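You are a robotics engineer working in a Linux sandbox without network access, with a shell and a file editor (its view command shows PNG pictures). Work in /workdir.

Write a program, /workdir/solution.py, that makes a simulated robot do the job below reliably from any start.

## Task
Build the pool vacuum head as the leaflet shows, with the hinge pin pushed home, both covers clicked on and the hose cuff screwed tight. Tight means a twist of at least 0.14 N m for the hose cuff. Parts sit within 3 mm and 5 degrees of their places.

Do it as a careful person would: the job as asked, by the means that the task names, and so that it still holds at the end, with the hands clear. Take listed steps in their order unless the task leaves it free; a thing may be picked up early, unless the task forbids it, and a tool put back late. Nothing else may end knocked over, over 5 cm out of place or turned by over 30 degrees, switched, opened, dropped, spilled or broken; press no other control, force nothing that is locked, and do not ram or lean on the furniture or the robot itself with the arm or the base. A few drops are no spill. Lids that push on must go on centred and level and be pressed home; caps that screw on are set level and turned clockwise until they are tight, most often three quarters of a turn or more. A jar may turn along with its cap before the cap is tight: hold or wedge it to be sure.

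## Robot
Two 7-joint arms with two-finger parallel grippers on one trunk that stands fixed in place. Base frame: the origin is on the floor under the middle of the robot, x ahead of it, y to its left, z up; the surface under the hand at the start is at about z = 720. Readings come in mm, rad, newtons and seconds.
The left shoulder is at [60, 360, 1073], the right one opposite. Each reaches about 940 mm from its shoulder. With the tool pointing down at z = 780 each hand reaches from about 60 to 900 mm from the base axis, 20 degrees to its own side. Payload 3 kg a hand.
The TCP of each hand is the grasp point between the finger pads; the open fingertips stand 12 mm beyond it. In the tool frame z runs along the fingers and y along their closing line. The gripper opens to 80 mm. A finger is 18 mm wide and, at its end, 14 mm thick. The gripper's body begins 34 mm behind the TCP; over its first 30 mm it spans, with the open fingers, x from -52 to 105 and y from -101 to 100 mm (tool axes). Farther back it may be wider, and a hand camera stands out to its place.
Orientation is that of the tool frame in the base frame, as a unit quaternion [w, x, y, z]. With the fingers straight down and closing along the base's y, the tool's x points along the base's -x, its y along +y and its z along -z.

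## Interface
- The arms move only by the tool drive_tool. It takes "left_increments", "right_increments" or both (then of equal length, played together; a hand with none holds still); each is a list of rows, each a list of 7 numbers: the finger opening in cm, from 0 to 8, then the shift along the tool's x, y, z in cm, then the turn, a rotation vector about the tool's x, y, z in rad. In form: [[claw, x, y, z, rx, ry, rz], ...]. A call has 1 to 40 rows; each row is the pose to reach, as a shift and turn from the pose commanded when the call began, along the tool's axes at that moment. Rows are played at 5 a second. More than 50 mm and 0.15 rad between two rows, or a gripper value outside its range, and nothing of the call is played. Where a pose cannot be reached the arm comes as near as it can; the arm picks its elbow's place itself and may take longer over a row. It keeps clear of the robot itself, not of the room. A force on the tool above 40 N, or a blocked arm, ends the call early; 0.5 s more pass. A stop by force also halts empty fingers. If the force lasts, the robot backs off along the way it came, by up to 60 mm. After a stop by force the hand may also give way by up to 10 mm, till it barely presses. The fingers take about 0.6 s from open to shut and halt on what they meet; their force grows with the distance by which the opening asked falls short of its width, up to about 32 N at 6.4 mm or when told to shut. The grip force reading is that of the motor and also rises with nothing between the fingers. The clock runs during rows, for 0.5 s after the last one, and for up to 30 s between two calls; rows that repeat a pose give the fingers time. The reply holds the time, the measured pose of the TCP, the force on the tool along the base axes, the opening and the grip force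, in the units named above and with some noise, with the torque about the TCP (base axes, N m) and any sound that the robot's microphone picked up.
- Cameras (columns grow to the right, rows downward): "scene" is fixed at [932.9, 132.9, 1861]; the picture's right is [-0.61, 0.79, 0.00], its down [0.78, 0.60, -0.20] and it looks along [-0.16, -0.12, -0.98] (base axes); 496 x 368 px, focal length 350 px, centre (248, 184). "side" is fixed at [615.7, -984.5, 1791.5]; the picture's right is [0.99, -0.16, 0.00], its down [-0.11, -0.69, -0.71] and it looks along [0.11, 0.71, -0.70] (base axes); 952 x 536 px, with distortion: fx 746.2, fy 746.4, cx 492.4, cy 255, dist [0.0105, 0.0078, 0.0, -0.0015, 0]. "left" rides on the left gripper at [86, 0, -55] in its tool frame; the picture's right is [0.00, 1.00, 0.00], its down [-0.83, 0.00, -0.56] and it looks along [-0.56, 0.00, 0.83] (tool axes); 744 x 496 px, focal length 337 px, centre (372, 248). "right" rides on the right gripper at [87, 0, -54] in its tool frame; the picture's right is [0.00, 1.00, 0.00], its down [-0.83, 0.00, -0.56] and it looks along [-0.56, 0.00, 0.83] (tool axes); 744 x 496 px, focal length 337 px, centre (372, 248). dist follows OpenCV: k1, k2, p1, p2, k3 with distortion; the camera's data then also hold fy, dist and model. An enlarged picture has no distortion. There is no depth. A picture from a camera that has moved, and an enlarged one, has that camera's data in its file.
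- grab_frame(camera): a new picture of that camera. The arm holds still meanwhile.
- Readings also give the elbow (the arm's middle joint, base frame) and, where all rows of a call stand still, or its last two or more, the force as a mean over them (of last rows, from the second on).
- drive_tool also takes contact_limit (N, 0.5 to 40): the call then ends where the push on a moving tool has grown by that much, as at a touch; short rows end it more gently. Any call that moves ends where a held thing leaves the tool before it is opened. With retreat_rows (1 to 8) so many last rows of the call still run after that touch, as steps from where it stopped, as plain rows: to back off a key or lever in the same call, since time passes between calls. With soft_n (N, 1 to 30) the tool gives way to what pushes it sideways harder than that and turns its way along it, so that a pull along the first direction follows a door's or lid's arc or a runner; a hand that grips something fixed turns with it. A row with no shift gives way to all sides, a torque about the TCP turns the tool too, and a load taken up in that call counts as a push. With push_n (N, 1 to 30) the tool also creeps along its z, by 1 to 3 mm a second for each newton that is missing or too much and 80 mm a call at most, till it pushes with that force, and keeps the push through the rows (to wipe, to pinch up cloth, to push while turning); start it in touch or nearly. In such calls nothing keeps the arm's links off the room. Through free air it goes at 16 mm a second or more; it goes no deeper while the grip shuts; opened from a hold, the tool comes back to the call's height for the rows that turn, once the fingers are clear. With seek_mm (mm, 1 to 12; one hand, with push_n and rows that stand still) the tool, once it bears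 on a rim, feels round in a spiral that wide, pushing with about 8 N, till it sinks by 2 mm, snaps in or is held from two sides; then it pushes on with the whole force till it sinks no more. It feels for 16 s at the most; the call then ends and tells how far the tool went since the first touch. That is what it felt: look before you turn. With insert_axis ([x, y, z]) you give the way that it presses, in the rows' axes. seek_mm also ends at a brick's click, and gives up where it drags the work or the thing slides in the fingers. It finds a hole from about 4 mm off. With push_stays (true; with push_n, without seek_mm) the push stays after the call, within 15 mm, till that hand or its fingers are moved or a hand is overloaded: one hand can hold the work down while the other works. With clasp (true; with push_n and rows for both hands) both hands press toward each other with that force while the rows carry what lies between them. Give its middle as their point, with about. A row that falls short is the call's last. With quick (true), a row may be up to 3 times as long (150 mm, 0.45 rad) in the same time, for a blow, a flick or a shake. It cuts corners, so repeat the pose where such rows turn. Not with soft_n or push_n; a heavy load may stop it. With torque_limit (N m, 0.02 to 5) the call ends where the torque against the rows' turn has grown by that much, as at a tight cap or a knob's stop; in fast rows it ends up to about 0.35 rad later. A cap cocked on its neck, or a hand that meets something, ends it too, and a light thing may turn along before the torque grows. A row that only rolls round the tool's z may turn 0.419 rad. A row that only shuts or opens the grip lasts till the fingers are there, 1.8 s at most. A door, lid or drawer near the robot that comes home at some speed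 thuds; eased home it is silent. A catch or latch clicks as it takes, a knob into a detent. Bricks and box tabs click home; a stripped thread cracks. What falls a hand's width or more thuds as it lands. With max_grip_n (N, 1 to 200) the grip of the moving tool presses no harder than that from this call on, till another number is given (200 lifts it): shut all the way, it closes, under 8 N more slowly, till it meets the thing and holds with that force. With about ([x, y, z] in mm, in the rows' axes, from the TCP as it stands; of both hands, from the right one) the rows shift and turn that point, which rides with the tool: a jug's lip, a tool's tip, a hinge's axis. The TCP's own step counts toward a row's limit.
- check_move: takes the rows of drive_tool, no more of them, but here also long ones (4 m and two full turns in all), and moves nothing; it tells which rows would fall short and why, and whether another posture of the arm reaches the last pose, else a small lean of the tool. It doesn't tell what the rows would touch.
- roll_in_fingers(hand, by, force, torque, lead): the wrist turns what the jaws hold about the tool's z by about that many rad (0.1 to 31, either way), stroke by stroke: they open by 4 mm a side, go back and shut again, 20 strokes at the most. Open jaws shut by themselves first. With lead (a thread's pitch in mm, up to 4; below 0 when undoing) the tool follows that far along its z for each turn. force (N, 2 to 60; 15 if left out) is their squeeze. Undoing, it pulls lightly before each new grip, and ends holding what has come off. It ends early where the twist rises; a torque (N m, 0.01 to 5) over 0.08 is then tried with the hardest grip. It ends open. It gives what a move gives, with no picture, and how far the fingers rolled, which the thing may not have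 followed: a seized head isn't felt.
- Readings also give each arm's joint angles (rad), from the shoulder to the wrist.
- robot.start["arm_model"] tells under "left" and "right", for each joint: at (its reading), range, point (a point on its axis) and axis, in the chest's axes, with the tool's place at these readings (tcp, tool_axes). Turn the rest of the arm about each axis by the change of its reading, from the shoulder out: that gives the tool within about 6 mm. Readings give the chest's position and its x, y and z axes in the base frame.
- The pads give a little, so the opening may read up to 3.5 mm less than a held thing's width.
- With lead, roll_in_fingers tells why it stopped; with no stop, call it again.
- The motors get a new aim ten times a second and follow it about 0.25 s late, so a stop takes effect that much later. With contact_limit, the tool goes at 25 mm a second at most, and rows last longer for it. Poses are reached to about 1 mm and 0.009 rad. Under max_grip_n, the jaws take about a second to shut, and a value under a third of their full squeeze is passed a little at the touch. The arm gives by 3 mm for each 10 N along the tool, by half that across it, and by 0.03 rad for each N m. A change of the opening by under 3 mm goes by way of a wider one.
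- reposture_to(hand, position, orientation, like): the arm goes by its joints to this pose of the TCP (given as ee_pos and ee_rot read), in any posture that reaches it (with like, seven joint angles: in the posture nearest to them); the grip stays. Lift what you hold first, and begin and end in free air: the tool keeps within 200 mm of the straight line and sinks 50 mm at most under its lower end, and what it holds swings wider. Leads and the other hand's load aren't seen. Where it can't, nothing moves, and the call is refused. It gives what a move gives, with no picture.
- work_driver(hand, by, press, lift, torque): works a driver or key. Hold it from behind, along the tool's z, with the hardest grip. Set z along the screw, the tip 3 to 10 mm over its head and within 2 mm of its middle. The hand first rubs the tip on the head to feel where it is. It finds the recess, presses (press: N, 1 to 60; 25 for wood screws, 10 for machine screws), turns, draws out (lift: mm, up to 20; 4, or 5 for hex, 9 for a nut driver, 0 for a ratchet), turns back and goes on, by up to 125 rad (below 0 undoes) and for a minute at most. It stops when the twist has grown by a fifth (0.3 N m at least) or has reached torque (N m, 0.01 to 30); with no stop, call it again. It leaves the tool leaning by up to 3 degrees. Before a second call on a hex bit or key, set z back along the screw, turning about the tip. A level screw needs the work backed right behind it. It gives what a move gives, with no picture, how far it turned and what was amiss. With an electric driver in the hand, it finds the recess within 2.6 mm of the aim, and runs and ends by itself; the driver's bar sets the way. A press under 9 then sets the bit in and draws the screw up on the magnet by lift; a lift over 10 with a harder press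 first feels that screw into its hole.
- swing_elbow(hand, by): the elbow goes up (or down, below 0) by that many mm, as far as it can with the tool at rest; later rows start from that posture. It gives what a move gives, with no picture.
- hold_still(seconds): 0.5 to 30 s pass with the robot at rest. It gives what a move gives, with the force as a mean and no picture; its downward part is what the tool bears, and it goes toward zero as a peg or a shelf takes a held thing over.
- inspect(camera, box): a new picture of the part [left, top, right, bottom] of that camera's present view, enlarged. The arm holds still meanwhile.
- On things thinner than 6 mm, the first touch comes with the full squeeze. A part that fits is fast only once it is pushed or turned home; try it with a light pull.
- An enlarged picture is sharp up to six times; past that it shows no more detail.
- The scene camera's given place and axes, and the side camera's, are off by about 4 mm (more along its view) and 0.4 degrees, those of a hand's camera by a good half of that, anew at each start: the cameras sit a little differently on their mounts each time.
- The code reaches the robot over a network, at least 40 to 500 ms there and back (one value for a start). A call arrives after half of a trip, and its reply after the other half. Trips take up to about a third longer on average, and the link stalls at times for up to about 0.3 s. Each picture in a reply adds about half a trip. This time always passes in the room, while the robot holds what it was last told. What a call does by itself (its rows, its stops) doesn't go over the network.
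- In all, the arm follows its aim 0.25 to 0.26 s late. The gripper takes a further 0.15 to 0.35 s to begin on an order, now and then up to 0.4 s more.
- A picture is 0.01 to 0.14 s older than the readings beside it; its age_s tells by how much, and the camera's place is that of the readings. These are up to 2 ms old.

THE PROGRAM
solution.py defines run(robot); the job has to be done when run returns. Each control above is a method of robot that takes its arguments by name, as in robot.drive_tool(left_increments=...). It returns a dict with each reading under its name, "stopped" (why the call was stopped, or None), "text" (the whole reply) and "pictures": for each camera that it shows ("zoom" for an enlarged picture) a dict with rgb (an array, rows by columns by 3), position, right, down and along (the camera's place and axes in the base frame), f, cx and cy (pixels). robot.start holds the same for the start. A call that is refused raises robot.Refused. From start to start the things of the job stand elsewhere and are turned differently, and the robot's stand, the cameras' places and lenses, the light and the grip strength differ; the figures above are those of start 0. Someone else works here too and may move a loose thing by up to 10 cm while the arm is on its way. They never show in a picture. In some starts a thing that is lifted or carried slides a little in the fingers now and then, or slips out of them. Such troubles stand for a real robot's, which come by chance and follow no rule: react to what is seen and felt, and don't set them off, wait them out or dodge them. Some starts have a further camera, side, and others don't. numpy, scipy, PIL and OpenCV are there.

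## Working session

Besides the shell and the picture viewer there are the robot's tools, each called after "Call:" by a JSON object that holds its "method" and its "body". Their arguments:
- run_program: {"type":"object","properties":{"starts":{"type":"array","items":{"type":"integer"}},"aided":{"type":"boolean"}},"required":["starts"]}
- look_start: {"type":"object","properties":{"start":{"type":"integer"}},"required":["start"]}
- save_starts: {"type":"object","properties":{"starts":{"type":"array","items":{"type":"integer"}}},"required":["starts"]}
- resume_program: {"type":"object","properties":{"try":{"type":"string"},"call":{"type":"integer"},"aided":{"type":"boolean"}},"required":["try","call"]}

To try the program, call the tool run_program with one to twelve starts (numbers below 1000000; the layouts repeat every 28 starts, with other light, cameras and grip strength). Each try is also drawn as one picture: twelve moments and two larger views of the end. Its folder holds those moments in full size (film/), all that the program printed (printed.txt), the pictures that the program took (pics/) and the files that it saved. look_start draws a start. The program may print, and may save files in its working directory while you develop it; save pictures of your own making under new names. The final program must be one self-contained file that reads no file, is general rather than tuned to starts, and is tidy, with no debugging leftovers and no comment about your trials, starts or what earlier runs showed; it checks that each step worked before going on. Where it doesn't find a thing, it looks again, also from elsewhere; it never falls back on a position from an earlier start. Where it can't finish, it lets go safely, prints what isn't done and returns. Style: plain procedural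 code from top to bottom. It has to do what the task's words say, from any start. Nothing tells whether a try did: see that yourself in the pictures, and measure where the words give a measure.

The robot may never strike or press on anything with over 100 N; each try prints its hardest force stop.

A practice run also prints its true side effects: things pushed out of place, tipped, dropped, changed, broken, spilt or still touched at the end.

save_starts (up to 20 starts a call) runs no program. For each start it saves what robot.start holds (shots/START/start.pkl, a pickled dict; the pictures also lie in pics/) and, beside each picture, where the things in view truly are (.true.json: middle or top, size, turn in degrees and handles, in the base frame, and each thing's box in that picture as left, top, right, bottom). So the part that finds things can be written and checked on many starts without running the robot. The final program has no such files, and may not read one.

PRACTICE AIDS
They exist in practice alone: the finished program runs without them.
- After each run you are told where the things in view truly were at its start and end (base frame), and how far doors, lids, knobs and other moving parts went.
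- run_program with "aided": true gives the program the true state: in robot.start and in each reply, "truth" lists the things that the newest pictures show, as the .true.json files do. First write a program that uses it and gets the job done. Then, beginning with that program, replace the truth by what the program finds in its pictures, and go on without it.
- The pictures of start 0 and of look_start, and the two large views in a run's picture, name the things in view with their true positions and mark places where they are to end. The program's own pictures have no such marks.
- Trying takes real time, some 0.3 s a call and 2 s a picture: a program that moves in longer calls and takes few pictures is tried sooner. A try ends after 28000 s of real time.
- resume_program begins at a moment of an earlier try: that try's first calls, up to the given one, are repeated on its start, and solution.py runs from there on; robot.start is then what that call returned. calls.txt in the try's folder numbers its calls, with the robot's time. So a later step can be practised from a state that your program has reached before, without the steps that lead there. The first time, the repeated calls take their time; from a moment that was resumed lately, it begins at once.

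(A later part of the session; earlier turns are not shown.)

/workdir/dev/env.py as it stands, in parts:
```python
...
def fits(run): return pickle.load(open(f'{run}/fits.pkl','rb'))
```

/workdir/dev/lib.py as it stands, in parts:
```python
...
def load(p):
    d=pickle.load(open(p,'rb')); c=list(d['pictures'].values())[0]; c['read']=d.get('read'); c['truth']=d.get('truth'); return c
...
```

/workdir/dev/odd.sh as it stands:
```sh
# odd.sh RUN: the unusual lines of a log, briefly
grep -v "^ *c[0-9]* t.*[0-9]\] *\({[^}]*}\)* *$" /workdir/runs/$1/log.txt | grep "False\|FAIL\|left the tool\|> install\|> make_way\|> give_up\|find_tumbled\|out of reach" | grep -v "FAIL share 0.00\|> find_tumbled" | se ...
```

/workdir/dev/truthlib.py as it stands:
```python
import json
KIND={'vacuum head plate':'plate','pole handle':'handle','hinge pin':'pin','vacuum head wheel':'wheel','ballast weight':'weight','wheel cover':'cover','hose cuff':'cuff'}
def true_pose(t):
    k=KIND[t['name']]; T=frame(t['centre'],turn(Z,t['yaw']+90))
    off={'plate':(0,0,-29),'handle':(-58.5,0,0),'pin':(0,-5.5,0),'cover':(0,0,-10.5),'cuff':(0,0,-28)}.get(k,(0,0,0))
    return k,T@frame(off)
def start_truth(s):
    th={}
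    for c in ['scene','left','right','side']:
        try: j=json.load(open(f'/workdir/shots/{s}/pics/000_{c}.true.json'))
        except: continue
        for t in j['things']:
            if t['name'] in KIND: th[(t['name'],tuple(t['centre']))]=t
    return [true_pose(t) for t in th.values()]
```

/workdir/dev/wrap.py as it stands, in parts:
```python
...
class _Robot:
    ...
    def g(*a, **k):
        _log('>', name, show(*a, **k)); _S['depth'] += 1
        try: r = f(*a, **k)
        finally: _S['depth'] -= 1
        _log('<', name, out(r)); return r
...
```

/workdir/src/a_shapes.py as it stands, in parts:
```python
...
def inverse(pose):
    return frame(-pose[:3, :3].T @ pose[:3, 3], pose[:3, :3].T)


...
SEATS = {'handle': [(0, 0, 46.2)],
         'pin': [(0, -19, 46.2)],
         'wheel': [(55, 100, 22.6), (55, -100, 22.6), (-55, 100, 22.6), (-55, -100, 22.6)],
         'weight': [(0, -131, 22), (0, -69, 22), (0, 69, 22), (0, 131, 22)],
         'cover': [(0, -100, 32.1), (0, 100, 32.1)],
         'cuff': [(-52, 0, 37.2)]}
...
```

```bash
cd /workdir; cat dev/env.py; cat > /tmp/q.py <<'EOF'
exec(open('/workdir/dev/env.py').read())
import pickle
F=pickle.load(open('/workdir/runs/036_start2038/fits.pkl','rb'))
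plate=None
for f in F:
    if f['n'][0] in range(24,30) or f['n'][0] in range(39,46) or f['n'][0] in range(55,63):
        if f['kind']=='plate': plate=f['pose']
        elif f['kind']=='pin' and f['on']!='table':
            rel=inverse(plate)@f['pose']; print(f['n'],f['on'],(rel[:3,3]-SEATS['pin'][0]).round(1),'axis',rel[:3,1].round(3),'plate',plate[:3,3].round(1))
EOF
python /tmp/q.py
```

```text
import pickle,time,json,sys,glob,os
from PIL import Image
SRC=''.join(open(f).read() for f in sorted(glob.glob('/workdir/src/[a-y]_*.py')))
exec(compile(SRC,'/tmp/all_src.py','exec')); open('/tmp/all_src.py','w').write(SRC)
exec(open('/workdir/dev/truthlib.py').read())
np.set_printoptions(suppress=True,precision=2,linewidth=200)
def given(shot): return frame(shot['position'],Rotation.from_matrix(np.c_[shot['right'],shot['down'],shot['along']]).as_matrix())
class Fake:
    def __init__(s,start): s.start=start
    def grab_frame(s,camera): return {'pictures':{camera:s.shot}}
def replay(job,hand,shot,read):
    job['robot'].shot=shot; job['reading']=read; p=take_picture(job,hand); p['rgb']=shot['rgb']; return p
def draw(pic,things,scale=2,colors=None):
    im=cv2.resize(np.ascontiguousarray(pic['rgb']),None,fx=scale,fy=scale,interpolation=cv2.INTER_CUBIC)
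    for i,t in enumerate(things):
        pts,_=visible_edges(pic,t['kind'],t['pose'],t.get('others',[]))
        c=t.get('c',(0,255,0))
        for u,v in ((project(pic,carry(t['pose'],pts))+0.5)*scale-0.5): cv2.circle(im,(int(u*8+.5),int(v*8+.5)),6,c,-1,cv2.LINE_AA,3)
        if 'label' in t and len(pts):
            u,v=project(pic,carry(t['pose'],SHAPES[t['kind']]['middle']))*scale; cv2.putText(im,t['label'],(int(u),int(v)),0,.45,(255,255,0),1,cv2.LINE_AA)
    return im
def err(kind,pose,truths):
    best=None
    m=SHAPES[kind]['middle']
    for k,T in truths:
        if k!=kind: continue
        d=carry(pose,m)-carry(T,m)
        if kind in AXES: a=np.degrees(np.arccos(min(1,abs((pose[:3,:3]@AXES[kind])@(T[:3,:3]@AXES[kind])))))
        else: a=min(apart(pose@t,T)[1] for t in TWINS[kind])
        if best is None or np.linalg.norm(d)<np.linalg.norm(best[0]): best=(d,a)
    return best
def load_pic(run,n):
    d=pickle.load(open(f'{run}/p{n:03d}.pkl','rb')); job=d['job']; job['robot']=Fake(None)
    shot=dict(d['shot'],rgb=cv2.imread(f'{run}/p{n:03d}.png')[...,::-1].copy())
    pic=replay(job,d['hand'],shot,job['reading']); pic['truth']=d['truth']; pic['call']=d['call']
    return job,pic
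def fits(run): return pickle.load(open(f'{run}/fits.pkl','rb'))
[24] right [ -0.8 -38.1  22.3] axis [-0.    1.   -0.01] plate [658.6  16.9 720.2]
[25] right [ -0.4 -42.6   1.4] axis [-0.01  1.    0.  ] plate [658.6  16.8 720. ]
[26] right [ -0.2 -41.   -1.5] axis [ 0.01  1.   -0.01] plate [658.7  17.  720.1]
[27] right [ -0.1 -31.5  -1. ] axis [-0.  1.  0.] plate [658.4  18.  720.1]
[28] right [  0.4 -41.8  -1.4] axis [-0.  1. -0.] plate [658.  18. 720.]
[29] right [ -0.  -31.8  -1. ] axis [-0.    1.   -0.01] plate [658.   19.5 720.1]
[40] right [ -0.2 -39.8  21.2] axis [-0.    1.   -0.01] plate [657.8  19.2 719.9]
[41] right [ -1.6 -40.6  -0.2] axis [ 0.01  1.   -0.01] plate [658.   19.5 720. ]
[42] right [ -0.3 -31.9  -0.9] axis [-0.01  1.    0.  ] plate [657.8  20.2 720. ]
[43] right [ -0.4 -41.8  -1.2] axis [-0.  1. -0.] plate [657.9  20.3 720.1]
[44] right [ -0.2 -31.1  -0.1] axis [ 0.    1.   -0.01] plate [657.9  21.7 720.1]
[45] right [ -0.3 -25.4   0.1] axis [ 0.  1. -0.] plate [658.1  27.1 720.2]
[56] right [  2. -41.  20.] axis [ 0.  1. -0.] plate [657.6  26.3 720.1]
[57] right [ -0.3 -40.5   1.2] axis [ 0.01  1.   -0.01] plate [657.7  26.3 720.2]
[58] right [ -0.4 -30.9  -0.1] axis [ 0.  1. -0.] plate [657.5  26.8 720.1]
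[59] right [ -0.2 -21.4   0.3] axis [-0.    1.   -0.01] plate [656.4  27.9 720.2]
[60] right [ 0.1 -0.3 -0.1] axis [-0.  1. -0.] plate [655.7  29.4 720.2]
[61] plate [ 0.1 -0.6 -0.1] axis [-0.  1. -0.] plate [655.7  29.5 719.9]
```

```bash
cd /workdir; cat > dev/pushes.py <<'EOF'
import glob,re,sys,collections
C=collections.defaultdict(collections.Counter)
for f in sorted(sum([glob.glob('/workdir/runs/%s*/log.txt'%a) for a in sys.argv[1:]],[])):
    kind=None
    for l in open(f):
        if m:=re.search(r'plan (\w+) .*grip \[(.*?)\]',l):
            kind=m.group(1); g=[float(v) for v in m.group(2).split()]
            if kind=='weight': kind+=' end' if abs(g[5])>60 else ' side'
        if '> put_in' in l: n=0
        if '> push_in' in l: n+=1
        if '< put_in' in l: C[kind][(n,'ok' if 'True' in l else 'FAIL')]+=1
for k,c in C.items(): print(k,sorted(c.items()))
EOF
python dev/pushes.py 031 032 036
```

```text
handle [((0, 'FAIL'), 2), ((1, 'ok'), 34), ((2, 'ok'), 2)]
pin [((0, 'FAIL'), 1), ((1, 'ok'), 39), ((2, 'FAIL'), 3), ((2, 'ok'), 5)]
wheel [((0, 'FAIL'), 4), ((1, 'ok'), 137)]
weight side [((0, 'FAIL'), 7), ((1, 'FAIL'), 1), ((1, 'ok'), 86), ((2, 'ok'), 8), ((3, 'ok'), 1)]
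weight end [((1, 'ok'), 30), ((2, 'ok'), 3), ((3, 'ok'), 1), ((4, 'ok'), 3), ((6, 'FAIL'), 1), ((6, 'ok'), 1)]
cover [((1, 'ok'), 65), ((2, 'ok'), 1)]
cuff [((0, 'FAIL'), 2), ((1, 'ok'), 26), ((2, 'ok'), 4), ((3, 'ok'), 2), ((4, 'ok'), 1)]
```

Call:
{"method": "run_program", "body": {"starts": [2039,2040,2041,2042,2043,2044,2045,2046,2047,2048,2049,2050]}}

```text
start 2039: the program ran to its end; ended at 990 s after 455 calls; force stops 0; side effects: none; picture: runs/037_start2039/film.png
truly, at the start (base frame, mm): vacuum head plate middle [781.0, 48.0, 749.0], turned -96.0 degrees; pole handle middle [676.0, -172.0, 733.0], turned -112.0 degrees; hinge pin middle [617.0, -298.0, 730.0], turned -63.0 degrees; vacuum head wheel middle [842.0, -194.0, 748.0], turned -97.0 degrees; ballast weight middle [620.0, 465.0, 728.0], turned -78.0 degrees; vacuum head wheel middle [835.0, -254.0, 748.0], turned -97.0 degrees; ballast weight middle [617.0, 413.0, 728.0], turned -115.0 degrees; vacuum head wheel middle [826.0, -313.0, 748.0], turned -97.0 degrees; ballast weight middle [663.0, 319.0, 728.0], turned -100.0 degrees; vacuum head wheel middle [821.0, -373.0, 748.0], turned -97.0 degrees; ballast weight middle [634.0, 249.0, 728.0], turned -86.0 degrees; wheel cover middle [856.0, 441.0, 730.0], turned -65.0 degrees; wheel cover middle [826.0, 292.0, 730.0], turned -90.0 degrees; hose cuff middle [699.0, -284.0, 748.0], turned -108.0 degrees; wheel rest middle [830.0, -284.0, 725.0], turned -97.0 degrees
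truly, at the end (base frame, mm): vacuum head plate middle [660.0, -16.0, 749.0], turned -90.0 degrees; pole handle middle [719.0, -16.0, 766.0], turned -90.0 degrees; hinge pin middle [660.0, -30.0, 766.0], turned -90.0 degrees; vacuum head wheel middle [605.0, -117.0, 743.0], turned -91.0 degrees; ballast weight middle [660.0, 115.0, 742.0], turned -91.0 degrees; vacuum head wheel middle [605.0, 84.0, 743.0], turned -90.0 degrees; ballast weight middle [660.0, -147.0, 742.0], turned -90.0 degrees; vacuum head wheel middle [715.0, -116.0, 743.0], turned -90.0 degrees; ballast weight middle [659.0, 53.0, 742.0], turned -91.0 degrees; vacuum head wheel middle [715.0, 85.0, 743.0], turned -90.0 degrees; ballast weight middle [659.0, -85.0, 742.0], turned -90.0 degrees; wheel cover middle [660.0, 84.0, 763.0], turned -90.0 degrees; wheel cover middle [660.0, -116.0, 763.0], turned -90.0 degrees; hose cuff middle [608.0, -16.0, 778.0], turned 102.0 degrees; slotted lateral middle [761.0, -552.0, 734.0], turned -87.0 degrees; slotted lateral middle [751.0, -618.0, 734.0], turned -92.0 degrees
pictures 145 calls 455 real 1233 failed fits 24 {'drops': 1, 'surveys': 6, 'inspects': 4, 'installs': 16, 'aside': 0, 'pushes': 17, 'giveup': 1, 'short': 2, 'repost': 4, 'tumbled': 1}

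start 2040: the program ran to its end; ended at 783 s after 415 calls; force stops 0; side effects: none; picture: runs/037_start2040/film.png
truly, at the start (base frame, mm): vacuum head plate middle [798.0, 46.0, 749.0], turned -83.0 degrees; pole handle middle [715.0, -174.0, 733.0], turned -99.0 degrees; hinge pin middle [594.0, -169.0, 730.0], turned -83.0 degrees; vacuum head wheel middle [841.0, -166.0, 748.0], turned -84.0 degrees; ballast weight middle [626.0, 435.0, 728.0], turned -62.0 degrees; vacuum head wheel middle [847.0, -226.0, 748.0], turned -84.0 degrees; ballast weight middle [630.0, 385.0, 728.0], turned -96.0 degrees; vacuum head wheel middle [852.0, -285.0, 748.0], turned -84.0 degrees; ballast weight middle [652.0, 322.0, 728.0], turned -94.0 degrees; vacuum head wheel middle [860.0, -345.0, 748.0], turned -84.0 degrees; ballast weight middle [633.0, 261.0, 728.0], turned -86.0 degrees; wheel cover middle [857.0, 403.0, 730.0], turned -92.0 degrees; wheel cover middle [827.0, 290.0, 730.0], turned -91.0 degrees; hose cuff middle [710.0, -297.0, 748.0], turned -116.0 degrees; wheel rest middle [849.0, -255.0, 725.0], turned -84.0 degrees
truly, at the end (base frame, mm): vacuum head plate middle [663.0, -15.0, 749.0], turned -92.0 degrees; pole handle middle [721.0, -17.0, 766.0], turned -92.0 degrees; hinge pin middle [662.0, -29.0, 766.0], turned -91.0 degrees; vacuum head wheel middle [604.0, -113.0, 743.0], turned -92.0 degrees; ballast weight middle [660.0, -84.0, 742.0], turned -92.0 degrees; vacuum head wheel middle [714.0, -117.0, 743.0], turned -92.0 degrees; ballast weight middle [666.0, 54.0, 742.0], turned -92.0 degrees; vacuum head wheel middle [721.0, 83.0, 743.0], turned -92.0 degrees; ballast weight middle [658.0, -146.0, 742.0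], turned -92.0 degrees; vacuum head wheel middle [611.0, 87.0, 743.0], turned -92.0 degrees; ballast weight middle [668.0, 116.0, 742.0], turned -91.0 degrees; wheel cover middle [666.0, 85.0, 763.0], turned -92.0 degrees; wheel cover middle [659.0, -115.0, 763.0], turned -92.0 degrees; hose cuff middle [611.0, -13.0, 778.0], turned 92.0 degrees; slotted lateral middle [761.0, -552.0, 734.0], turned -87.0 degrees; slotted lateral middle [751.0, -618.0, 734.0], turned -92.0 degrees
pictures 127 calls 415 real 1026 failed fits 0 {'drops': 0, 'surveys': 1, 'inspects': 2, 'installs': 17, 'aside': 0, 'pushes': 16, 'giveup': 0, 'short': 1, 'repost': 0, 'tumbled': 0}

start 2041: the program ran to its end; ended at 730 s after 397 calls; force stops 0; side effects: none; picture: runs/037_start2041/film.png
truly, at the start (base frame, mm): vacuum head plate middle [725.0, 50.0, 749.0], turned -88.0 degrees; pole handle middle [668.0, -189.0, 733.0], turned -96.0 degrees; hinge pin middle [617.0, -264.0, 730.0], turned -114.0 degrees; vacuum head wheel middle [808.0, -185.0, 748.0], turned -87.0 degrees; ballast weight middle [740.0, 499.0, 728.0], turned -114.0 degrees; vacuum head wheel middle [812.0, -245.0, 748.0], turned -87.0 degrees; ballast weight middle [647.0, 367.0, 728.0], turned -118.0 degrees; vacuum head wheel middle [813.0, -305.0, 748.0], turned -87.0 degrees; ballast weight middle [650.0, 307.0, 728.0], turned -81.0 degrees; vacuum head wheel middle [818.0, -365.0, 748.0], turned -87.0 degrees; ballast weight middle [644.0, 246.0, 728.0], turned -102.0 degrees; wheel cover middle [822.0, 405.0, 730.0], turned -90.0 degrees; wheel cover middle [807.0, 273.0, 730.0], turned -85.0 degrees; hose cuff middle [698.0, -330.0, 748.0], turned -96.0 degrees; wheel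 rest middle [812.0, -275.0, 725.0], turned -87.0 degrees
truly, at the end (base frame, mm): vacuum head plate middle [669.0, -15.0, 749.0], turned -95.0 degrees; pole handle middle [727.0, -19.0, 766.0], turned -94.0 degrees; hinge pin middle [668.0, -30.0, 765.0], turned -94.0 degrees; vacuum head wheel middle [606.0, -111.0, 743.0], turned -95.0 degrees; ballast weight middle [657.0, -145.0, 742.0], turned -95.0 degrees; vacuum head wheel middle [624.0, 90.0, 743.0], turned -95.0 degrees; ballast weight middle [675.0, 53.0, 742.0], turned -95.0 degrees; vacuum head wheel middle [715.0, -119.0, 743.0], turned -95.0 degrees; ballast weight middle [664.0, -84.0, 742.0], turned -95.0 degrees; vacuum head wheel middle [733.0, 81.0, 743.0], turned -95.0 degrees; ballast weight middle [680.0, 116.0, 742.0], turned -95.0 degrees; wheel cover middle [660.0, -115.0, 763.0], turned -95.0 degrees; wheel cover middle [678.0, 85.0, 763.0], turned -95.0 degrees; hose cuff middle [617.0, -10.0, 778.0], turned 110.0 degrees; slotted lateral middle [761.0, -552.0, 734.0], turned -87.0 degrees; slotted lateral middle [751.0, -618.0, 734.0], turned -92.0 degrees
pictures 124 calls 397 real 1037 failed fits 0 {'drops': 0, 'surveys': 1, 'inspects': 2, 'installs': 14, 'aside': 0, 'pushes': 20, 'giveup': 0, 'short': 0, 'repost': 0, 'tumbled': 0}

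start 2042: the program ran to its end; ended at 816 s after 402 calls; force stops 0; side effects: none; picture: runs/037_start2042/film.png
truly, at the start (base frame, mm): vacuum head plate middle [794.0, 60.0, 749.0], turned -95.0 degrees; pole handle middle [686.0, -201.0, 733.0], turned -90.0 degrees; hinge pin middle [604.0, -269.0, 730.0], turned -87.0 degrees; vacuum head wheel middle [826.0, -175.0, 748.0], turned -97.0 degrees; ballast weight middle [610.0, 441.0, 728.0], turned -82.0 degrees; vacuum head wheel middle [819.0, -235.0, 748.0], turned -97.0 degrees; ballast weight middle [647.0, 394.0, 728.0], turned -82.0 degrees; vacuum head wheel middle [809.0, -294.0, 748.0], turned -97.0 degrees; ballast weight middle [643.0, 340.0, 728.0], turned -54.0 degrees; vacuum head wheel middle [804.0, -354.0, 748.0], turned -97.0 degrees; ballast weight middle [625.0, 168.0, 728.0], turned -80.0 degrees; wheel cover middle [812.0, 410.0, 730.0], turned -95.0 degrees; wheel cover middle [826.0, 289.0, 730.0], turned -86.0 degrees; hose cuff middle [711.0, -288.0, 748.0], turned -76.0 degrees
truly, at the end (base frame, mm): vacuum head plate middle [650.0, -50.0, 749.0], turned -89.0 degrees; pole handle middle [709.0, -48.0, 766.0], turned -89.0 degrees; hinge pin middle [650.0, -64.0, 766.0], turned -90.0 degrees; vacuum head wheel middle [597.0, -149.0, 743.0], turned -89.0 degrees; ballast weight middle [649.0, 19.0, 742.0], turned -89.0 degrees; vacuum head wheel middle [595.0, 50.0, 743.0], turned -89.0 degrees; ballast weight middle [649.0, 81.0, 742.0], turned -90.0 degrees; vacuum head wheel middle [706.0, -149.0, 743.0], turned -89.0 degrees; ballast weight middle [651.0, -119.0, 742.0], turned -90.0 degrees; vacuum head wheel middle [704.0, 52.0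, 743.0], turned -89.0 degrees; ballast weight middle [652.0, -181.0, 742.0], turned -89.0 degrees; wheel cover middle [651.0, -150.0, 763.0], turned -89.0 degrees; wheel cover middle [649.0, 50.0, 763.0], turned -89.0 degrees; hose cuff middle [598.0, -50.0, 778.0], turned 134.0 degrees; slotted lateral middle [761.0, -552.0, 734.0], turned -87.0 degrees; slotted lateral middle [751.0, -618.0, 734.0], turned -92.0 degrees
pictures 124 calls 402 real 1120 failed fits 4 {'drops': 0, 'surveys': 2, 'inspects': 3, 'installs': 16, 'aside': 1, 'pushes': 13, 'giveup': 0, 'short': 2, 'repost': 0, 'tumbled': 1}

start 2043: the program ran to its end; ended at 952 s after 466 calls; force stops 0; side effects: none; picture: runs/037_start2043/film.png
truly, at the start (base frame, mm): vacuum head plate middle [754.0, 59.0, 749.0], turned -79.0 degrees; pole handle middle [674.0, -149.0, 733.0], turned -82.0 degrees; hinge pin middle [765.0, -336.0, 730.0], turned -89.0 degrees; vacuum head wheel middle [829.0, -192.0, 748.0], turned -79.0 degrees; ballast weight middle [676.0, 449.0, 728.0], turned -55.0 degrees; vacuum head wheel middle [841.0, -251.0, 748.0], turned -79.0 degrees; ballast weight middle [660.0, 385.0, 728.0], turned -74.0 degrees; vacuum head wheel middle [850.0, -310.0, 748.0], turned -79.0 degrees; ballast weight middle [642.0, 321.0, 728.0], turned -85.0 degrees; vacuum head wheel middle [865.0, -369.0, 748.0], turned -79.0 degrees; ballast weight middle [682.0, 262.0, 728.0], turned -112.0 degrees; wheel cover middle [884.0, 436.0, 730.0], turned -77.0 degrees; wheel cover middle [835.0, 299.0, 730.0], turned -82.0 degrees; hose cuff middle [705.0, -243.0, 748.0], turned -79.0 degrees; wheel rest middle [846.0, -281.0, 725.0], turned -79.0 degrees; slotted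 lateral middle [761.0, -552.0, 734.0], turned -87.0 degrees
truly, at the end (base frame, mm): vacuum head plate middle [655.0, -10.0, 749.0], turned -90.0 degrees; pole handle middle [713.0, -11.0, 766.0], turned -90.0 degrees; hinge pin middle [654.0, -25.0, 766.0], turned -90.0 degrees; vacuum head wheel middle [600.0, 91.0, 743.0], turned -91.0 degrees; ballast weight middle [654.0, -79.0, 742.0], turned -91.0 degrees; vacuum head wheel middle [708.0, -111.0, 743.0], turned -91.0 degrees; ballast weight middle [656.0, 120.0, 742.0], turned -91.0 degrees; vacuum head wheel middle [710.0, 90.0, 743.0], turned -90.0 degrees; ballast weight middle [655.0, 58.0, 742.0], turned -91.0 degrees; vacuum head wheel middle [599.0, -111.0, 743.0], turned -90.0 degrees; ballast weight middle [653.0, -141.0, 742.0], turned -90.0 degrees; wheel cover middle [655.0, 90.0, 763.0], turned -91.0 degrees; wheel cover middle [654.0, -110.0, 763.0], turned -90.0 degrees; hose cuff middle [603.0, -10.0, 778.0], turned 117.0 degrees; slotted lateral middle [761.0, -552.0, 734.0], turned -87.0 degrees; slotted lateral middle [751.0, -618.0, 734.0], turned -92.0 degrees
pictures 145 calls 466 real 1137 failed fits 5 {'drops': 1, 'surveys': 4, 'inspects': 6, 'installs': 17, 'aside': 0, 'pushes': 14, 'giveup': 3, 'short': 1, 'repost': 4, 'tumbled': 3}

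start 2044: the program ran to its end; ended at 1200 s after 464 calls; force stops 0; side effects: none; picture: runs/037_start2044/film.png
truly, at the start (base frame, mm): vacuum head plate middle [746.0, 52.0, 749.0], turned -75.0 degrees; pole handle middle [704.0, -162.0, 733.0], turned -80.0 degrees; hinge pin middle [592.0, -199.0, 730.0], turned -103.0 degrees; vacuum head wheel middle [831.0, -213.0, 748.0], turned -77.0 degrees; ballast weight middle [641.0, 452.0, 728.0], turned -118.0 degrees; vacuum head wheel middle [844.0, -271.0, 748.0], turned -77.0 degrees; ballast weight middle [674.0, 377.0, 728.0], turned -92.0 degrees; vacuum head wheel middle [855.0, -330.0, 748.0], turned -77.0 degrees; ballast weight middle [618.0, 330.0, 728.0], turned -69.0 degrees; vacuum head wheel middle [871.0, -388.0, 748.0], turned -77.0 degrees; ballast weight middle [641.0, 261.0, 728.0], turned -62.0 degrees; wheel cover middle [883.0, 405.0, 730.0], turned -93.0 degrees; wheel cover middle [815.0, 290.0, 730.0], turned -90.0 degrees; hose cuff middle [699.0, -285.0, 748.0], turned -81.0 degrees
truly, at the end (base frame, mm): vacuum head plate middle [660.0, 36.0, 749.0], turned -92.0 degrees; pole handle middle [718.0, 33.0, 766.0], turned -92.0 degrees; hinge pin middle [659.0, 21.0, 765.0], turned -91.0 degrees; vacuum head wheel middle [712.0, -67.0, 743.0], turned -92.0 degrees; ballast weight middle [656.0, -96.0, 742.0], turned -92.0 degrees; vacuum head wheel middle [718.0, 133.0, 743.0], turned -92.0 degrees; ballast weight middle [662.0, 104.0, 742.0], turned -92.0 degrees; vacuum head wheel middle [608.0, 138.0, 743.0], turned -92.0 degrees; ballast weight middle [664.0, 166.0, 742.0], turned -92.0 degrees; vacuum head wheel middle [602.0, -63.0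, 743.0], turned -92.0 degrees; ballast weight middle [658.0, -34.0, 742.0], turned -92.0 degrees; wheel cover middle [663.0, 135.0, 763.0], turned -92.0 degrees; wheel cover middle [656.0, -64.0, 763.0], turned -92.0 degrees; hose cuff middle [608.0, 37.0, 778.0], turned 142.0 degrees; slotted lateral middle [761.0, -552.0, 734.0], turned -87.0 degrees; slotted lateral middle [751.0, -618.0, 734.0], turned -92.0 degrees
pictures 145 calls 464 real 1263 failed fits 8 {'drops': 1, 'surveys': 2, 'inspects': 3, 'installs': 17, 'aside': 2, 'pushes': 14, 'giveup': 1, 'short': 1, 'repost': 2, 'tumbled': 8}

start 2045: the program ran to its end; ended at 927 s after 470 calls; force stops 0; side effects: none; picture: runs/037_start2045/film.png
truly, at the start (base frame, mm): vacuum head plate middle [749.0, 59.0, 749.0], turned -77.0 degrees; pole handle middle [667.0, -205.0, 733.0], turned -83.0 degrees; hinge pin middle [626.0, -296.0, 730.0], turned -73.0 degrees; vacuum head wheel middle [894.0, -220.0, 748.0], turned -107.0 degrees; ballast weight middle [709.0, 498.0, 728.0], turned -94.0 degrees; vacuum head wheel middle [876.0, -277.0, 748.0], turned -107.0 degrees; ballast weight middle [618.0, 398.0, 728.0], turned -113.0 degrees; vacuum head wheel middle [856.0, -334.0, 748.0], turned -107.0 degrees; ballast weight middle [676.0, 321.0, 728.0], turned -58.0 degrees; vacuum head wheel middle [841.0, -392.0, 748.0], turned -107.0 degrees; ballast weight middle [679.0, 259.0, 728.0], turned -90.0 degrees; wheel cover middle [926.0, 435.0, 730.0], turned -116.0 degrees; wheel cover middle [834.0, 290.0, 730.0], turned -90.0 degrees; hose cuff middle [739.0, -290.0, 748.0], turned -93.0 degrees
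truly, at the end (base frame, mm): vacuum head plate middle [664.0, -11.0, 749.0], turned -91.0 degrees; pole handle middle [721.0, -12.0, 766.0], turned -91.0 degrees; hinge pin middle [663.0, -25.0, 766.0], turned -90.0 degrees; vacuum head wheel middle [607.0, -110.0, 743.0], turned -91.0 degrees; ballast weight middle [667.0, 120.0, 742.0], turned -91.0 degrees; vacuum head wheel middle [610.0, 89.0, 743.0], turned -91.0 degrees; ballast weight middle [662.0, -142.0, 742.0], turned -91.0 degrees; vacuum head wheel middle [717.0, -112.0, 743.0], turned -91.0 degrees; ballast weight middle [663.0, -80.0, 742.0], turned -91.0 degrees; vacuum head wheel middle [721.0, 88.0, 743.0], turned -91.0 degrees; ballast weight middle [665.0, 57.0, 742.0], turned -91.0 degrees; wheel cover middle [665.0, 89.0, 763.0], turned -91.0 degrees; wheel cover middle [662.0, -111.0, 763.0], turned -91.0 degrees; hose cuff middle [612.0, -10.0, 778.0], turned 110.0 degrees; slotted lateral middle [761.0, -552.0, 734.0], turned -87.0 degrees; slotted lateral middle [751.0, -618.0, 734.0], turned -92.0 degrees
pictures 147 calls 470 real 1136 failed fits 1 {'drops': 1, 'surveys': 3, 'inspects': 5, 'installs': 18, 'aside': 1, 'pushes': 16, 'giveup': 2, 'short': 0, 'repost': 1, 'tumbled': 3}

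start 2046: the program ran to its end; ended at 698 s after 360 calls; force stops 0; side effects: none; picture: runs/037_start2046/film.png
truly, at the start (base frame, mm): vacuum head plate middle [793.0, 43.0, 749.0], turned -85.0 degrees; pole handle middle [672.0, -161.0, 733.0], turned -78.0 degrees; hinge pin middle [610.0, -302.0, 730.0], turned -105.0 degrees; vacuum head wheel middle [810.0, -215.0, 748.0], turned -77.0 degrees; ballast weight middle [617.0, 452.0, 728.0], turned -100.0 degrees; vacuum head wheel middle [823.0, -274.0, 748.0], turned -77.0 degrees; ballast weight middle [634.0, 361.0, 728.0], turned -102.0 degrees; vacuum head wheel middle [835.0, -333.0, 748.0], turned -77.0 degrees; ballast weight middle [630.0, 308.0, 728.0], turned -75.0 degrees; vacuum head wheel middle [850.0, -391.0, 748.0], turned -77.0 degrees; ballast weight middle [607.0, 234.0, 728.0], turned -70.0 degrees; wheel cover middle [806.0, 425.0, 730.0], turned -99.0 degrees; wheel cover middle [815.0, 284.0, 730.0], turned -95.0 degrees; hose cuff middle [698.0, -254.0, 748.0], turned -67.0 degrees; wheel rest middle [829.0, -303.0, 725.0], turned -77.0 degrees; slotted lateral middle [761.0, -552.0, 734.0], turned -87.0 degrees
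truly, at the end (base frame, mm): vacuum head plate middle [647.0, -6.0, 749.0], turned -95.0 degrees; pole handle middle [705.0, -10.0, 766.0], turned -95.0 degrees; hinge pin middle [646.0, -22.0, 765.0], turned -92.0 degrees; vacuum head wheel middle [602.0, 100.0, 743.0], turned -95.0 degrees; ballast weight middle [636.0, -137.0, 742.0], turned -95.0 degrees; vacuum head wheel middle [693.0, -110.0, 743.0], turned -95.0 degrees; ballast weight middle [653.0, 63.0, 742.0], turned -95.0 degrees; vacuum head wheel middle [711.0, 90.0, 743.0], turned -95.0 degrees; ballast weight middle [660.0, 125.0, 742.0], turned -95.0 degrees; vacuum head wheel middle [583.0, -100.0, 743.0], turned -95.0 degrees; ballast weight middle [642.0, -75.0, 742.0], turned -96.0 degrees; wheel cover middle [638.0, -106.0, 763.0], turned -95.0 degrees; wheel cover middle [657.0, 93.0, 763.0], turned -95.0 degrees; hose cuff middle [596.0, -1.0, 778.0], turned 123.0 degrees; slotted lateral middle [761.0, -552.0, 734.0], turned -87.0 degrees; slotted lateral middle [751.0, -618.0, 734.0], turned -92.0 degrees
pictures 110 calls 360 real 993 failed fits 0 {'drops': 0, 'surveys': 1, 'inspects': 2, 'installs': 14, 'aside': 0, 'pushes': 13, 'giveup': 0, 'short': 1, 'repost': 0, 'tumbled': 0}

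start 2047: the program ran to its end; ended at 1010 s after 483 calls; force stops 0; side effects: none; picture: runs/037_start2047/film.png
truly, at the start (base frame, mm): vacuum head plate middle [741.0, 26.0, 749.0], turned -89.0 degrees; pole handle middle [648.0, -188.0, 733.0], turned -66.0 degrees; hinge pin middle [604.0, -304.0, 730.0], turned -64.0 degrees; vacuum head wheel middle [847.0, -189.0, 748.0], turned -96.0 degrees; ballast weight middle [619.0, 473.0, 728.0], turned -109.0 degrees; vacuum head wheel middle [841.0, -248.0, 748.0], turned -96.0 degrees; ballast weight middle [646.0, 359.0, 728.0], turned -96.0 degrees; vacuum head wheel middle [833.0, -308.0, 748.0], turned -96.0 degrees; ballast weight middle [670.0, 306.0, 728.0], turned -82.0 degrees; vacuum head wheel middle [830.0, -368.0, 748.0], turned -96.0 degrees; ballast weight middle [682.0, 238.0, 728.0], turned -66.0 degrees; wheel cover middle [892.0, 448.0, 730.0], turned -72.0 degrees; wheel cover middle [823.0, 292.0, 730.0], turned -85.0 degrees; hose cuff middle [719.0, -334.0, 748.0], turned -66.0 degrees; slotted lateral middle [766.0, -691.0, 734.0], turned -89.0 degrees; slotted lateral middle [751.0, -618.0, 734.0], turned -92.0 degrees
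truly, at the end (base frame, mm): vacuum head plate middle [647.0, -10.0, 749.0], turned -96.0 degrees; pole handle middle [706.0, -15.0, 766.0], turned -96.0 degrees; hinge pin middle [646.0, -25.0, 765.0], turned -95.0 degrees; vacuum head wheel middle [583.0, -104.0, 743.0], turned -96.0 degrees; ballast weight middle [636.0, -141.0, 742.0], turned -96.0 degrees; vacuum head wheel middle [693.0, -116.0, 743.0], turned -96.0 degrees; ballast weight middle [654.0, 59.0, 742.0], turned -95.0 degrees; vacuum head wheel middle [712.0, 84.0, 743.0], turned -96.0 degrees; ballast weight middle [660.0, 120.0, 742.0], turned -95.0 degrees; vacuum head wheel middle [603.0, 94.0, 743.0], turned 85.0 degrees; ballast weight middle [641.0, -79.0, 742.0], turned -95.0 degrees; wheel cover middle [657.0, 90.0, 763.0], turned -96.0 degrees; wheel cover middle [638.0, -109.0, 763.0], turned -95.0 degrees; hose cuff middle [596.0, -5.0, 778.0], turned 153.0 degrees; slotted lateral middle [761.0, -552.0, 734.0], turned -87.0 degrees; slotted lateral middle [751.0, -618.0, 734.0], turned -92.0 degrees
pictures 144 calls 483 real 1258 failed fits 4 {'drops': 2, 'surveys': 3, 'inspects': 4, 'installs': 19, 'aside': 3, 'pushes': 14, 'giveup': 2, 'short': 1, 'repost': 3, 'tumbled': 4}

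start 2048: the program ran to its end; ended at 727 s after 358 calls; force stops 0; side effects: none; picture: runs/037_start2048/film.png
truly, at the start (base frame, mm): vacuum head plate middle [738.0, 51.0, 749.0], turned -86.0 degrees; pole handle middle [680.0, -199.0, 733.0], turned -82.0 degrees; hinge pin middle [630.0, -290.0, 730.0], turned -58.0 degrees; vacuum head wheel middle [829.0, -201.0, 748.0], turned -82.0 degrees; ballast weight middle [650.0, 482.0, 728.0], turned -74.0 degrees; vacuum head wheel middle [838.0, -260.0, 748.0], turned -82.0 degrees; ballast weight middle [643.0, 396.0, 728.0], turned -115.0 degrees; vacuum head wheel middle [844.0, -320.0, 748.0], turned -82.0 degrees; ballast weight middle [648.0, 313.0, 728.0], turned -77.0 degrees; vacuum head wheel middle [855.0, -379.0, 748.0], turned -82.0 degrees; ballast weight middle [681.0, 243.0, 728.0], turned -102.0 degrees; wheel cover middle [871.0, 454.0, 730.0], turned -110.0 degrees; wheel cover middle [829.0, 290.0, 730.0], turned -90.0 degrees; hose cuff middle [707.0, -320.0, 748.0], turned -111.0 degrees; wheel rest middle [841.0, -290.0, 725.0], turned -82.0 degrees
truly, at the end (base frame, mm): vacuum head plate middle [659.0, -12.0, 749.0], turned -91.0 degrees; pole handle middle [718.0, -12.0, 766.0], turned -91.0 degrees; hinge pin middle [659.0, -27.0, 765.0], turned -91.0 degrees; vacuum head wheel middle [606.0, 88.0, 743.0], turned -91.0 degrees; ballast weight middle [662.0, 119.0, 742.0], turned -91.0 degrees; vacuum head wheel middle [713.0, -114.0, 743.0], turned -91.0 degrees; ballast weight middle [656.0, -143.0, 742.0], turned -91.0 degrees; vacuum head wheel middle [716.0, 87.0, 743.0], turned -91.0 degrees; ballast weight middle [658.0, -81.0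, 742.0], turned -92.0 degrees; vacuum head wheel middle [602.0, -110.0, 743.0], turned -91.0 degrees; ballast weight middle [661.0, 57.0, 742.0], turned -91.0 degrees; wheel cover middle [661.0, 88.0, 763.0], turned -91.0 degrees; wheel cover middle [657.0, -112.0, 763.0], turned -91.0 degrees; hose cuff middle [607.0, -11.0, 778.0], turned 97.0 degrees; slotted lateral middle [761.0, -552.0, 734.0], turned -87.0 degrees; slotted lateral middle [751.0, -618.0, 734.0], turned -92.0 degrees
pictures 109 calls 358 real 955 failed fits 0 {'drops': 0, 'surveys': 1, 'inspects': 2, 'installs': 14, 'aside': 0, 'pushes': 13, 'giveup': 0, 'short': 0, 'repost': 0, 'tumbled': 0}

start 2049: the program ran to its end; ended at 1065 s after 560 calls; force stops 0; side effects: none; picture: runs/037_start2049/film.png
truly, at the start (base frame, mm): vacuum head plate middle [747.0, 54.0, 749.0], turned -84.0 degrees; pole handle middle [705.0, -187.0, 733.0], turned -107.0 degrees; hinge pin middle [605.0, -180.0, 730.0], turned -94.0 degrees; vacuum head wheel middle [827.0, -167.0, 748.0], turned -88.0 degrees; ballast weight middle [616.0, 475.0, 728.0], turned -73.0 degrees; vacuum head wheel middle [830.0, -227.0, 748.0], turned -88.0 degrees; ballast weight middle [632.0, 420.0, 728.0], turned -89.0 degrees; vacuum head wheel middle [830.0, -287.0, 748.0], turned -88.0 degrees; ballast weight middle [651.0, 367.0, 728.0], turned -77.0 degrees; vacuum head wheel middle [834.0, -347.0, 748.0], turned -88.0 degrees; ballast weight middle [634.0, 299.0, 728.0], turned -101.0 degrees; wheel cover middle [822.0, 430.0, 730.0], turned -67.0 degrees; wheel cover middle [802.0, 285.0, 730.0], turned -85.0 degrees; hose cuff middle [727.0, -296.0, 748.0], turned -104.0 degrees
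truly, at the end (base frame, mm): vacuum head plate middle [657.0, -3.0, 749.0], turned -91.0 degrees; pole handle middle [715.0, -4.0, 766.0], turned -91.0 degrees; hinge pin middle [657.0, -18.0, 765.0], turned -91.0 degrees; vacuum head wheel middle [600.0, -102.0, 743.0], turned -90.0 degrees; ballast weight middle [659.0, 129.0, 742.0], turned -91.0 degrees; vacuum head wheel middle [603.0, 99.0, 743.0], turned -91.0 degrees; ballast weight middle [659.0, 66.0, 742.0], turned -91.0 degrees; vacuum head wheel middle [710.0, -103.0, 743.0], turned -92.0 degrees; ballast weight middle [655.0, -72.0, 742.0], turned -91.0 degrees; vacuum head wheel middle [714.0, 97.0, 743.0], turned -91.0 degrees; ballast weight middle [654.0, -133.0, 742.0], turned -91.0 degrees; wheel cover middle [659.0, 97.0, 763.0], turned -91.0 degrees; wheel cover middle [655.0, -103.0, 763.0], turned -92.0 degrees; hose cuff middle [605.0, -2.0, 778.0], turned 105.0 degrees; slotted lateral middle [761.0, -552.0, 734.0], turned -87.0 degrees; slotted lateral middle [751.0, -618.0, 734.0], turned -92.0 degrees
pictures 179 calls 560 real 1257 failed fits 6 {'drops': 0, 'surveys': 4, 'inspects': 5, 'installs': 19, 'aside': 0, 'pushes': 27, 'giveup': 2, 'short': 1, 'repost': 5, 'tumbled': 3}

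start 2050: the program ran to its end; ended at 913 s after 403 calls; force stops 0; side effects: none; picture: runs/037_start2050/film.png
truly, at the start (base frame, mm): vacuum head plate middle [741.0, 59.0, 749.0], turned -81.0 degrees; pole handle middle [648.0, -169.0, 733.0], turned -67.0 degrees; hinge pin middle [602.0, -309.0, 730.0], turned -65.0 degrees; vacuum head wheel middle [930.0, -213.0, 748.0], turned -114.0 degrees; ballast weight middle [649.0, 430.0, 728.0], turned -75.0 degrees; vacuum head wheel middle [906.0, -268.0, 748.0], turned -114.0 degrees; ballast weight middle [629.0, 384.0, 728.0], turned -80.0 degrees; vacuum head wheel middle [880.0, -322.0, 748.0], turned -114.0 degrees; ballast weight middle [626.0, 326.0, 728.0], turned -94.0 degrees; vacuum head wheel middle [858.0, -378.0, 748.0], turned -114.0 degrees; ballast weight middle [611.0, 279.0, 728.0], turned -90.0 degrees; wheel cover middle [811.0, 455.0, 730.0], turned -103.0 degrees; wheel cover middle [807.0, 296.0, 730.0], turned -90.0 degrees; hose cuff middle [694.0, -256.0, 748.0], turned -106.0 degrees
truly, at the end (base frame, mm): vacuum head plate middle [662.0, -16.0, 749.0], turned -89.0 degrees; pole handle middle [720.0, -15.0, 766.0], turned -89.0 degrees; hinge pin middle [662.0, -31.0, 765.0], turned -88.0 degrees; vacuum head wheel middle [609.0, -117.0, 743.0], turned 91.0 degrees; ballast weight middle [663.0, -85.0, 742.0], turned -89.0 degrees; vacuum head wheel middle [607.0, 83.0, 743.0], turned -89.0 degrees; ballast weight middle [661.0, 115.0, 742.0], turned -90.0 degrees; vacuum head wheel middle [719.0, -115.0, 743.0], turned -89.0 degrees; ballast weight middle [662.0, 54.0, 742.0], turned -89.0 degrees; vacuum head wheel middle [716.0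, 85.0, 743.0], turned -89.0 degrees; ballast weight middle [664.0, -147.0, 742.0], turned -89.0 degrees; wheel cover middle [663.0, -115.0, 763.0], turned -89.0 degrees; wheel cover middle [661.0, 84.0, 763.0], turned -89.0 degrees; hose cuff middle [610.0, -16.0, 778.0], turned 90.0 degrees; slotted lateral middle [761.0, -552.0, 734.0], turned -87.0 degrees; slotted lateral middle [751.0, -618.0, 734.0], turned -92.0 degrees
pictures 124 calls 403 real 1088 failed fits 4 {'drops': 0, 'surveys': 2, 'inspects': 3, 'installs': 16, 'aside': 1, 'pushes': 13, 'giveup': 0, 'short': 1, 'repost': 1, 'tumbled': 2}
```

```bash
cd /workdir; for s in 2039 2043 2044 2049; do echo "== $s"; sh dev/odd.sh 037_start$s 105 | grep -v "out of reach" | uniq -c | sed 's/^ *1 //; s/^ *//'; done; python dev/pushes.py 037
```

```text
== 2039
p[3] plate table FAIL share 0.31/0.30* col 0.93
< grasp False
p[6] plate table FAIL share 0.29/0.33* col 0.94
< grasp False
p[9] plate table FAIL share 0.28/0.31* col 0.93
< grasp False
I 'pin', (0, -19, 46.2), 0
< push_in False
I 'wheel', (-55, -100, 22.6), 0
p[61] wheel table FAIL share 0.45/0.27* col 1.00
< grasp False
I 'weight', (0, -69, 22), 0
< push_in False
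I 'weight', (0, 131, 22), 0
< push_in False
I 'cover', (0, 100, 32.1), 0
c339 t730 l 17 [682.7, 117.0, 816.2] gap 0.0  the held thing left the tool; the comma 
< put_in False
> give_up 
< find_tumbled True [118, 119, 120] 0.81*/0.81/0.18/0.20/0.12 [749.4 245.1 720.3  -0.1  -0.   10.8]  16s
I 'cuff', (-52, 0, 37.2), 0
< push_in False
== 2043
I 'pin', (0, -19, 46.2), 0
< push_in False
I 'wheel', (55, 100, 22.6), 0
< put_in False
> give_up 
< find_tumbled True [39, 40, 41] 0.88*/0.88 [ 840.9 -252.6  748.2    0.1    0.    11.8]  17s
I 'weight', (0, 131, 22), 0
< put_in False
> give_up 
< find_tumbled True [95, 96, 97] 0.74/0.50/0.48/0.74*/0.58/0.52/0.50/0.39/0.42 [ 659.4  384.3  727.1   27
I 'weight', (0, 131, 22), 3
c306 t612 l 13 [656.3, 238.8, 813.7] gap 0.2  the held thing left the tool; the comma 
< put_in False
> give_up 
< find_tumbled True [105, 106, 107] 0.78*/0.49/0.53/0.64/0.53/0.46/0.64/0.46/0.51 [650.3 380.4 727.    0.
== 2044
I 'wheel', (55, 100, 22.6), 0
c99 t266 r 21 [660.6, -83.2, 834.6] gap 0.1  the held thing left the tool; the comma 
< put_in False
> give_up 
< find_tumbled False [37] 0.54*/0.27/0.26/0.22/0.25/0.31/0.20/0.23 [ 924.4  173.4  741.3 -117.8  111.2  -
< find_tumbled False [41, 42, 43] 0.31*/0.21/0.16/0.19/0.18/0.19/0.17/0.21 [ 716.4   90.8  730.1   -6.3 -
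< find_tumbled False [44, 45] 0.22/0.20/0.33*/0.22/0.14/0.21/0.24/0.20 [ 928.4  159.1  740.6 -112.4   75.
< find_tumbled False [46, 47] 0.28* [827.5 508.7 802.4 -74.9 -40.1 142.4]  10s
< find_tumbled False [52] 0.60*/0.22/0.26/0.26/0.25 [ 923.   173.9  742.4  114.4 -111.5   80.6]  9s
< find_tumbled True [53, 54, 55] 0.83*/0.83/0.83/0.83/0.38/0.35/0.33/0.36 [ 650.4 -176.   738.9  -35.5   
I 'wheel', (55, 100, 22.6), 3
> make_way 
I 'wheel', (55, 100, 22.6), 6
> make_way 
< shift_plate False
< find_tumbled True [64, 65, 66] 0.82/0.81* [ 643.9 -230.   742.5   92.8   64.9  -77.5]  13s
I 'cuff', (-52, 0, 37.2), 0
< push_in False
== 2049
I 'weight', (0, -69, 22), 0
6    < push_in False
< put_in False
> give_up 
< find_tumbled True [101, 102, 103] 0.88*/0.66/0.61/0.88/0.49/0.87/0.77/0.82 [659.2 210.  729.    1.7  -1
I 'weight', (0, -69, 22), 3
6    < push_in False
< put_in False
> give_up 
< find_tumbled True [126, 127, 128] 0.82/0.68/0.82/0.61/0.82*/0.50/0.63/0.58 [661.1 208.6 728.7   0.7   0
I 'weight', (0, -69, 22), 6
< grasp False
< find_tumbled True [138, 139, 140] 0.85*/0.56/0.58/0.85/0.65/0.84/0.52/0.51/0.50 [669.7 295.2 728.8   0.
handle [((1, 'ok'), 11), ((2, 'ok'), 1)]
pin [((1, 'ok'), 13), ((2, 'ok'), 2)]
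wheel [((0, 'FAIL'), 4), ((1, 'ok'), 47), ((2, 'ok'), 1)]
weight side [((0, 'FAIL'), 3), ((1, 'ok'), 33), ((2, 'ok'), 3)]
weight end [((1, 'ok'), 10), ((2, 'ok'), 2), ((4, 'ok'), 1), ((6, 'FAIL'), 2)]
cover [((0, 'FAIL'), 1), ((1, 'ok'), 24), ((2, 'ok'), 1)]
cuff [((0, 'FAIL'), 1), ((1, 'ok'), 9), ((2, 'ok'), 2), ((3, 'ok'), 1)]
```

```bash
cd /workdir; sed -n 1,200p runs/037_start2039/log.txt | grep -v "^ *c[0-9]" | grep -n "plate\|calib" | head -24 | sed 's/  */ /g' | cut -c1-170; grep -h "< calibrate" runs/03[67]*/log.txt | awk 'NR%2==0' | sed 's/np.float64//g' | cut -c1-150 | head -30
```

```text
2: > find_plate 
3: < find_plate None
4:< survey lacking [] plate[782 52 754] cuff[ 700 -281 748] weight[664 319 728] handle[ 677 -168 734] wheel[ 838 -251 747] pin[ 618 -296 730] wheel[ 822 -371 747] wheel[ 
5:> shift_plate 
7: plan plate [781.8 52. 753.8] left cost 1.5 grip [ 0.5 1.6 -49.2 0. -10. 0. ]
8: p[3] plate table FAIL share 0.31/0.30* col 0.93 moved [ 0.6 1.6 -0.4 0.2 1.1 -1.2] 
10:< shift_plate True
31: > find_plate 
32: < find_plate None
33:< survey lacking [] cuff[ 700 -281 748] weight[664 319 728] handle[ 677 -169 734] wheel[ 837 -252 747] pin[ 618 -296 730] wheel[ 822 -371 747] wheel[ 828 -311 747] whe
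34:> shift_plate 
36: plan plate [782. 51.7 753.8] left cost 1.5 grip [ 0.5 1.6 -49.2 0. -10. 0. ]
37: p[6] plate table FAIL share 0.29/0.33* col 0.94 moved [-2.2 -5.7 -0.6 -1.4 0.8 -1.6] 
39:< shift_plate True
60: > find_plate 
61: < find_plate None
62:< survey lacking [] cuff[ 700 -281 748] weight[664 319 728] handle[ 676 -168 734] wheel[ 836 -251 747] pin[ 618 -296 730] wheel[ 821 -371 747] wheel[ 828 -310 747] whe
63:> shift_plate 
65: plan plate [781.9 51.8 753.8] left cost 1.5 grip [ 0.5 1.6 -49.2 0. -10. 0. ]
66: p[9] plate table FAIL share 0.28/0.31* col 0.93 moved [-0.7 0.3 -0.6 0.7 1. 0. ] 
68:< shift_plate True
89: > find_plate 
90: < find_plate None
91:< survey lacking [] cuff[ 700 -282 748] weight[664 319 728] handle[ 677 -169 734] wheel[ 838 -252 747] pin[ 618 -296 730] wheel[ 822 -371 747] wheel[ 827 -311 747] whe
< calibrate (True, (0.75), (719.946548429628), [[-0.13, -3.08, -4.48, -0.06, 0.06, 0.07], [-0.55, -1.66, 0.67, -0.31, 0.11, 0.19]])
< calibrate (True, (0.78), (720.1041649017485), [[-0.12, 0.53, -2.92, -0.13, -0.18, 0.01], [1.99, 0.76, 0.83, 0.3, 0.1, -0.19]])
< calibrate (True, (0.8), (720.1032255596052), [[-0.11, -1.16, 4.81, -0.18, -0.32, -0.24], [-0.11, 0.57, 1.16, 0.14, -0.15, -0.12]])
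< calibrate (True, (0.83), (720.3298739682571), [[-0.31, 0.53, -2.35, -0.09, 0.32, 0.08], [-0.68, -1.14, -3.51, 0.17, -0.14, 0.09]])
< calibrate (True, (0.81), (720.0815271115997), [[0.99, 0.66, -0.89, -0.07, -0.07, -0.09], [0.22, 1.16, -0.44, 0.04, 0.14, -0.01]])
< calibrate (True, (0.84), (720.328712762329), [[-0.05, -1.43, 0.88, -0.15, -0.0, 0.07], [0.74, -1.37, -2.07, 0.13, 0.01, -0.09]])
< calibrate (True, (0.71), (719.8655335829485), [[-1.36, 2.47, -1.3, -0.05, -0.13, -0.01], [-0.95, -0.18, -4.08, 0.16, -0.16, 0.1]])
< calibrate (True, (0.83), (720.0299849853043), [[0.71, 0.39, 4.24, -0.15, -0.22, -0.26], [1.03, 1.59, 3.36, -0.0, 0.08, 0.04]])
< calibrate (True, (0.72), (720.9419468864025), [[-0.59, -0.52, 4.88, 0.04, 0.04, -0.01], [0.3, 0.35, -2.93, -0.16, 0.34, -0.4]])
< calibrate (True, (0.76), (720.1319095746675), [[-0.0, 0.61, 2.66, -0.11, -0.21, 0.02], [0.34, -1.84, 1.42, -0.06, 0.11, -0.1]])
< calibrate (True, (0.76), (720.1813741654644), [[2.51, -0.25, 0.68, 0.16, 0.04, 0.01], [-2.76, 1.21, -2.3, -0.29, -0.01, 0.03]])
< calibrate (True, (0.79), (720.2665154733749), [[-0.5, 1.35, 3.52, -0.07, 0.26, 0.02], [2.85, -0.25, -1.43, 0.12, -0.06, 0.12]])
< calibrate (True, (0.83), (720.7238201002099), [[-0.35, 0.18, -10.14, -0.17, -0.14, -0.09], [-0.98, -0.86, 0.3, -0.08, -0.16, 0.05]])
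< calibrate (True, (0.78), (720.5314347915357), [[-0.78, -0.24, 0.22, -0.44, 0.27, -0.25], [3.17, -1.23, -0.69, -0.19, 0.16, 0.12]])
< calibrate (True, (0.8), (720.2648387678466), [[1.46, -0.34, -4.11, -0.01, 0.07, -0.23], [-1.38, -1.95, -1.69, -0.14, -0.06, 0.11]])
< calibrate (True, (0.7), (719.7009015300399), [[0.84, -0.95, 1.97, -0.13, -0.17, 0.03], [-3.03, -0.34, -2.94, -0.22, 0.1, 0.09]])
< calibrate (True, (0.83), (719.7885859914464), [[-0.27, 1.07, 0.99, -0.34, 0.03, -0.19], [-1.49, -0.5, -4.84, -0.14, 0.12, -0.05]])
< calibrate (True, (0.78), (720.0391187798214), [[0.0, 2.1, -2.56, -0.12, -0.34, -0.12], [-1.71, -0.42, 0.05, -0.1, 0.13, -0.1]])
< calibrate (True, (0.8), (720.7418398131422), [[1.06, 1.4, 2.5, -0.01, -0.05, -0.14], [-0.3, 2.24, 0.54, -0.43, 0.08, -0.05]])
< calibrate (True, (0.74), (719.9058303603148), [[-0.43, 1.34, 2.4, 0.01, 0.04, -0.01], [1.18, -1.85, 1.62, 0.15, -0.12, -0.05]])
< calibrate (True, (0.73), (719.8667499331035), [[2.38, -0.07, -0.36, -0.01, -0.02, 0.04], [0.48, 1.02, -2.33, -0.29, -0.31, 0.13]])
< calibrate (True, (0.79), (719.9926218264108), [[1.38, 0.75, 1.66, 0.15, 0.04, 0.23], [-0.24, -0.79, -3.49, -0.26, 0.19, 0.06]])
< calibrate (True, (0.77), (720.4895738731796), [[1.37, 0.49, 0.45, -0.15, -0.26, 0.21], [0.45, 3.24, -2.48, -0.08, 0.32, 0.15]])
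< calibrate (True, (0.76), (720.2126396595269), [[0.06, 0.71, -3.81, -0.03, -0.21, -0.18], [-1.24, -2.74, 0.7, -0.3, -0.08, -0.14]])
```

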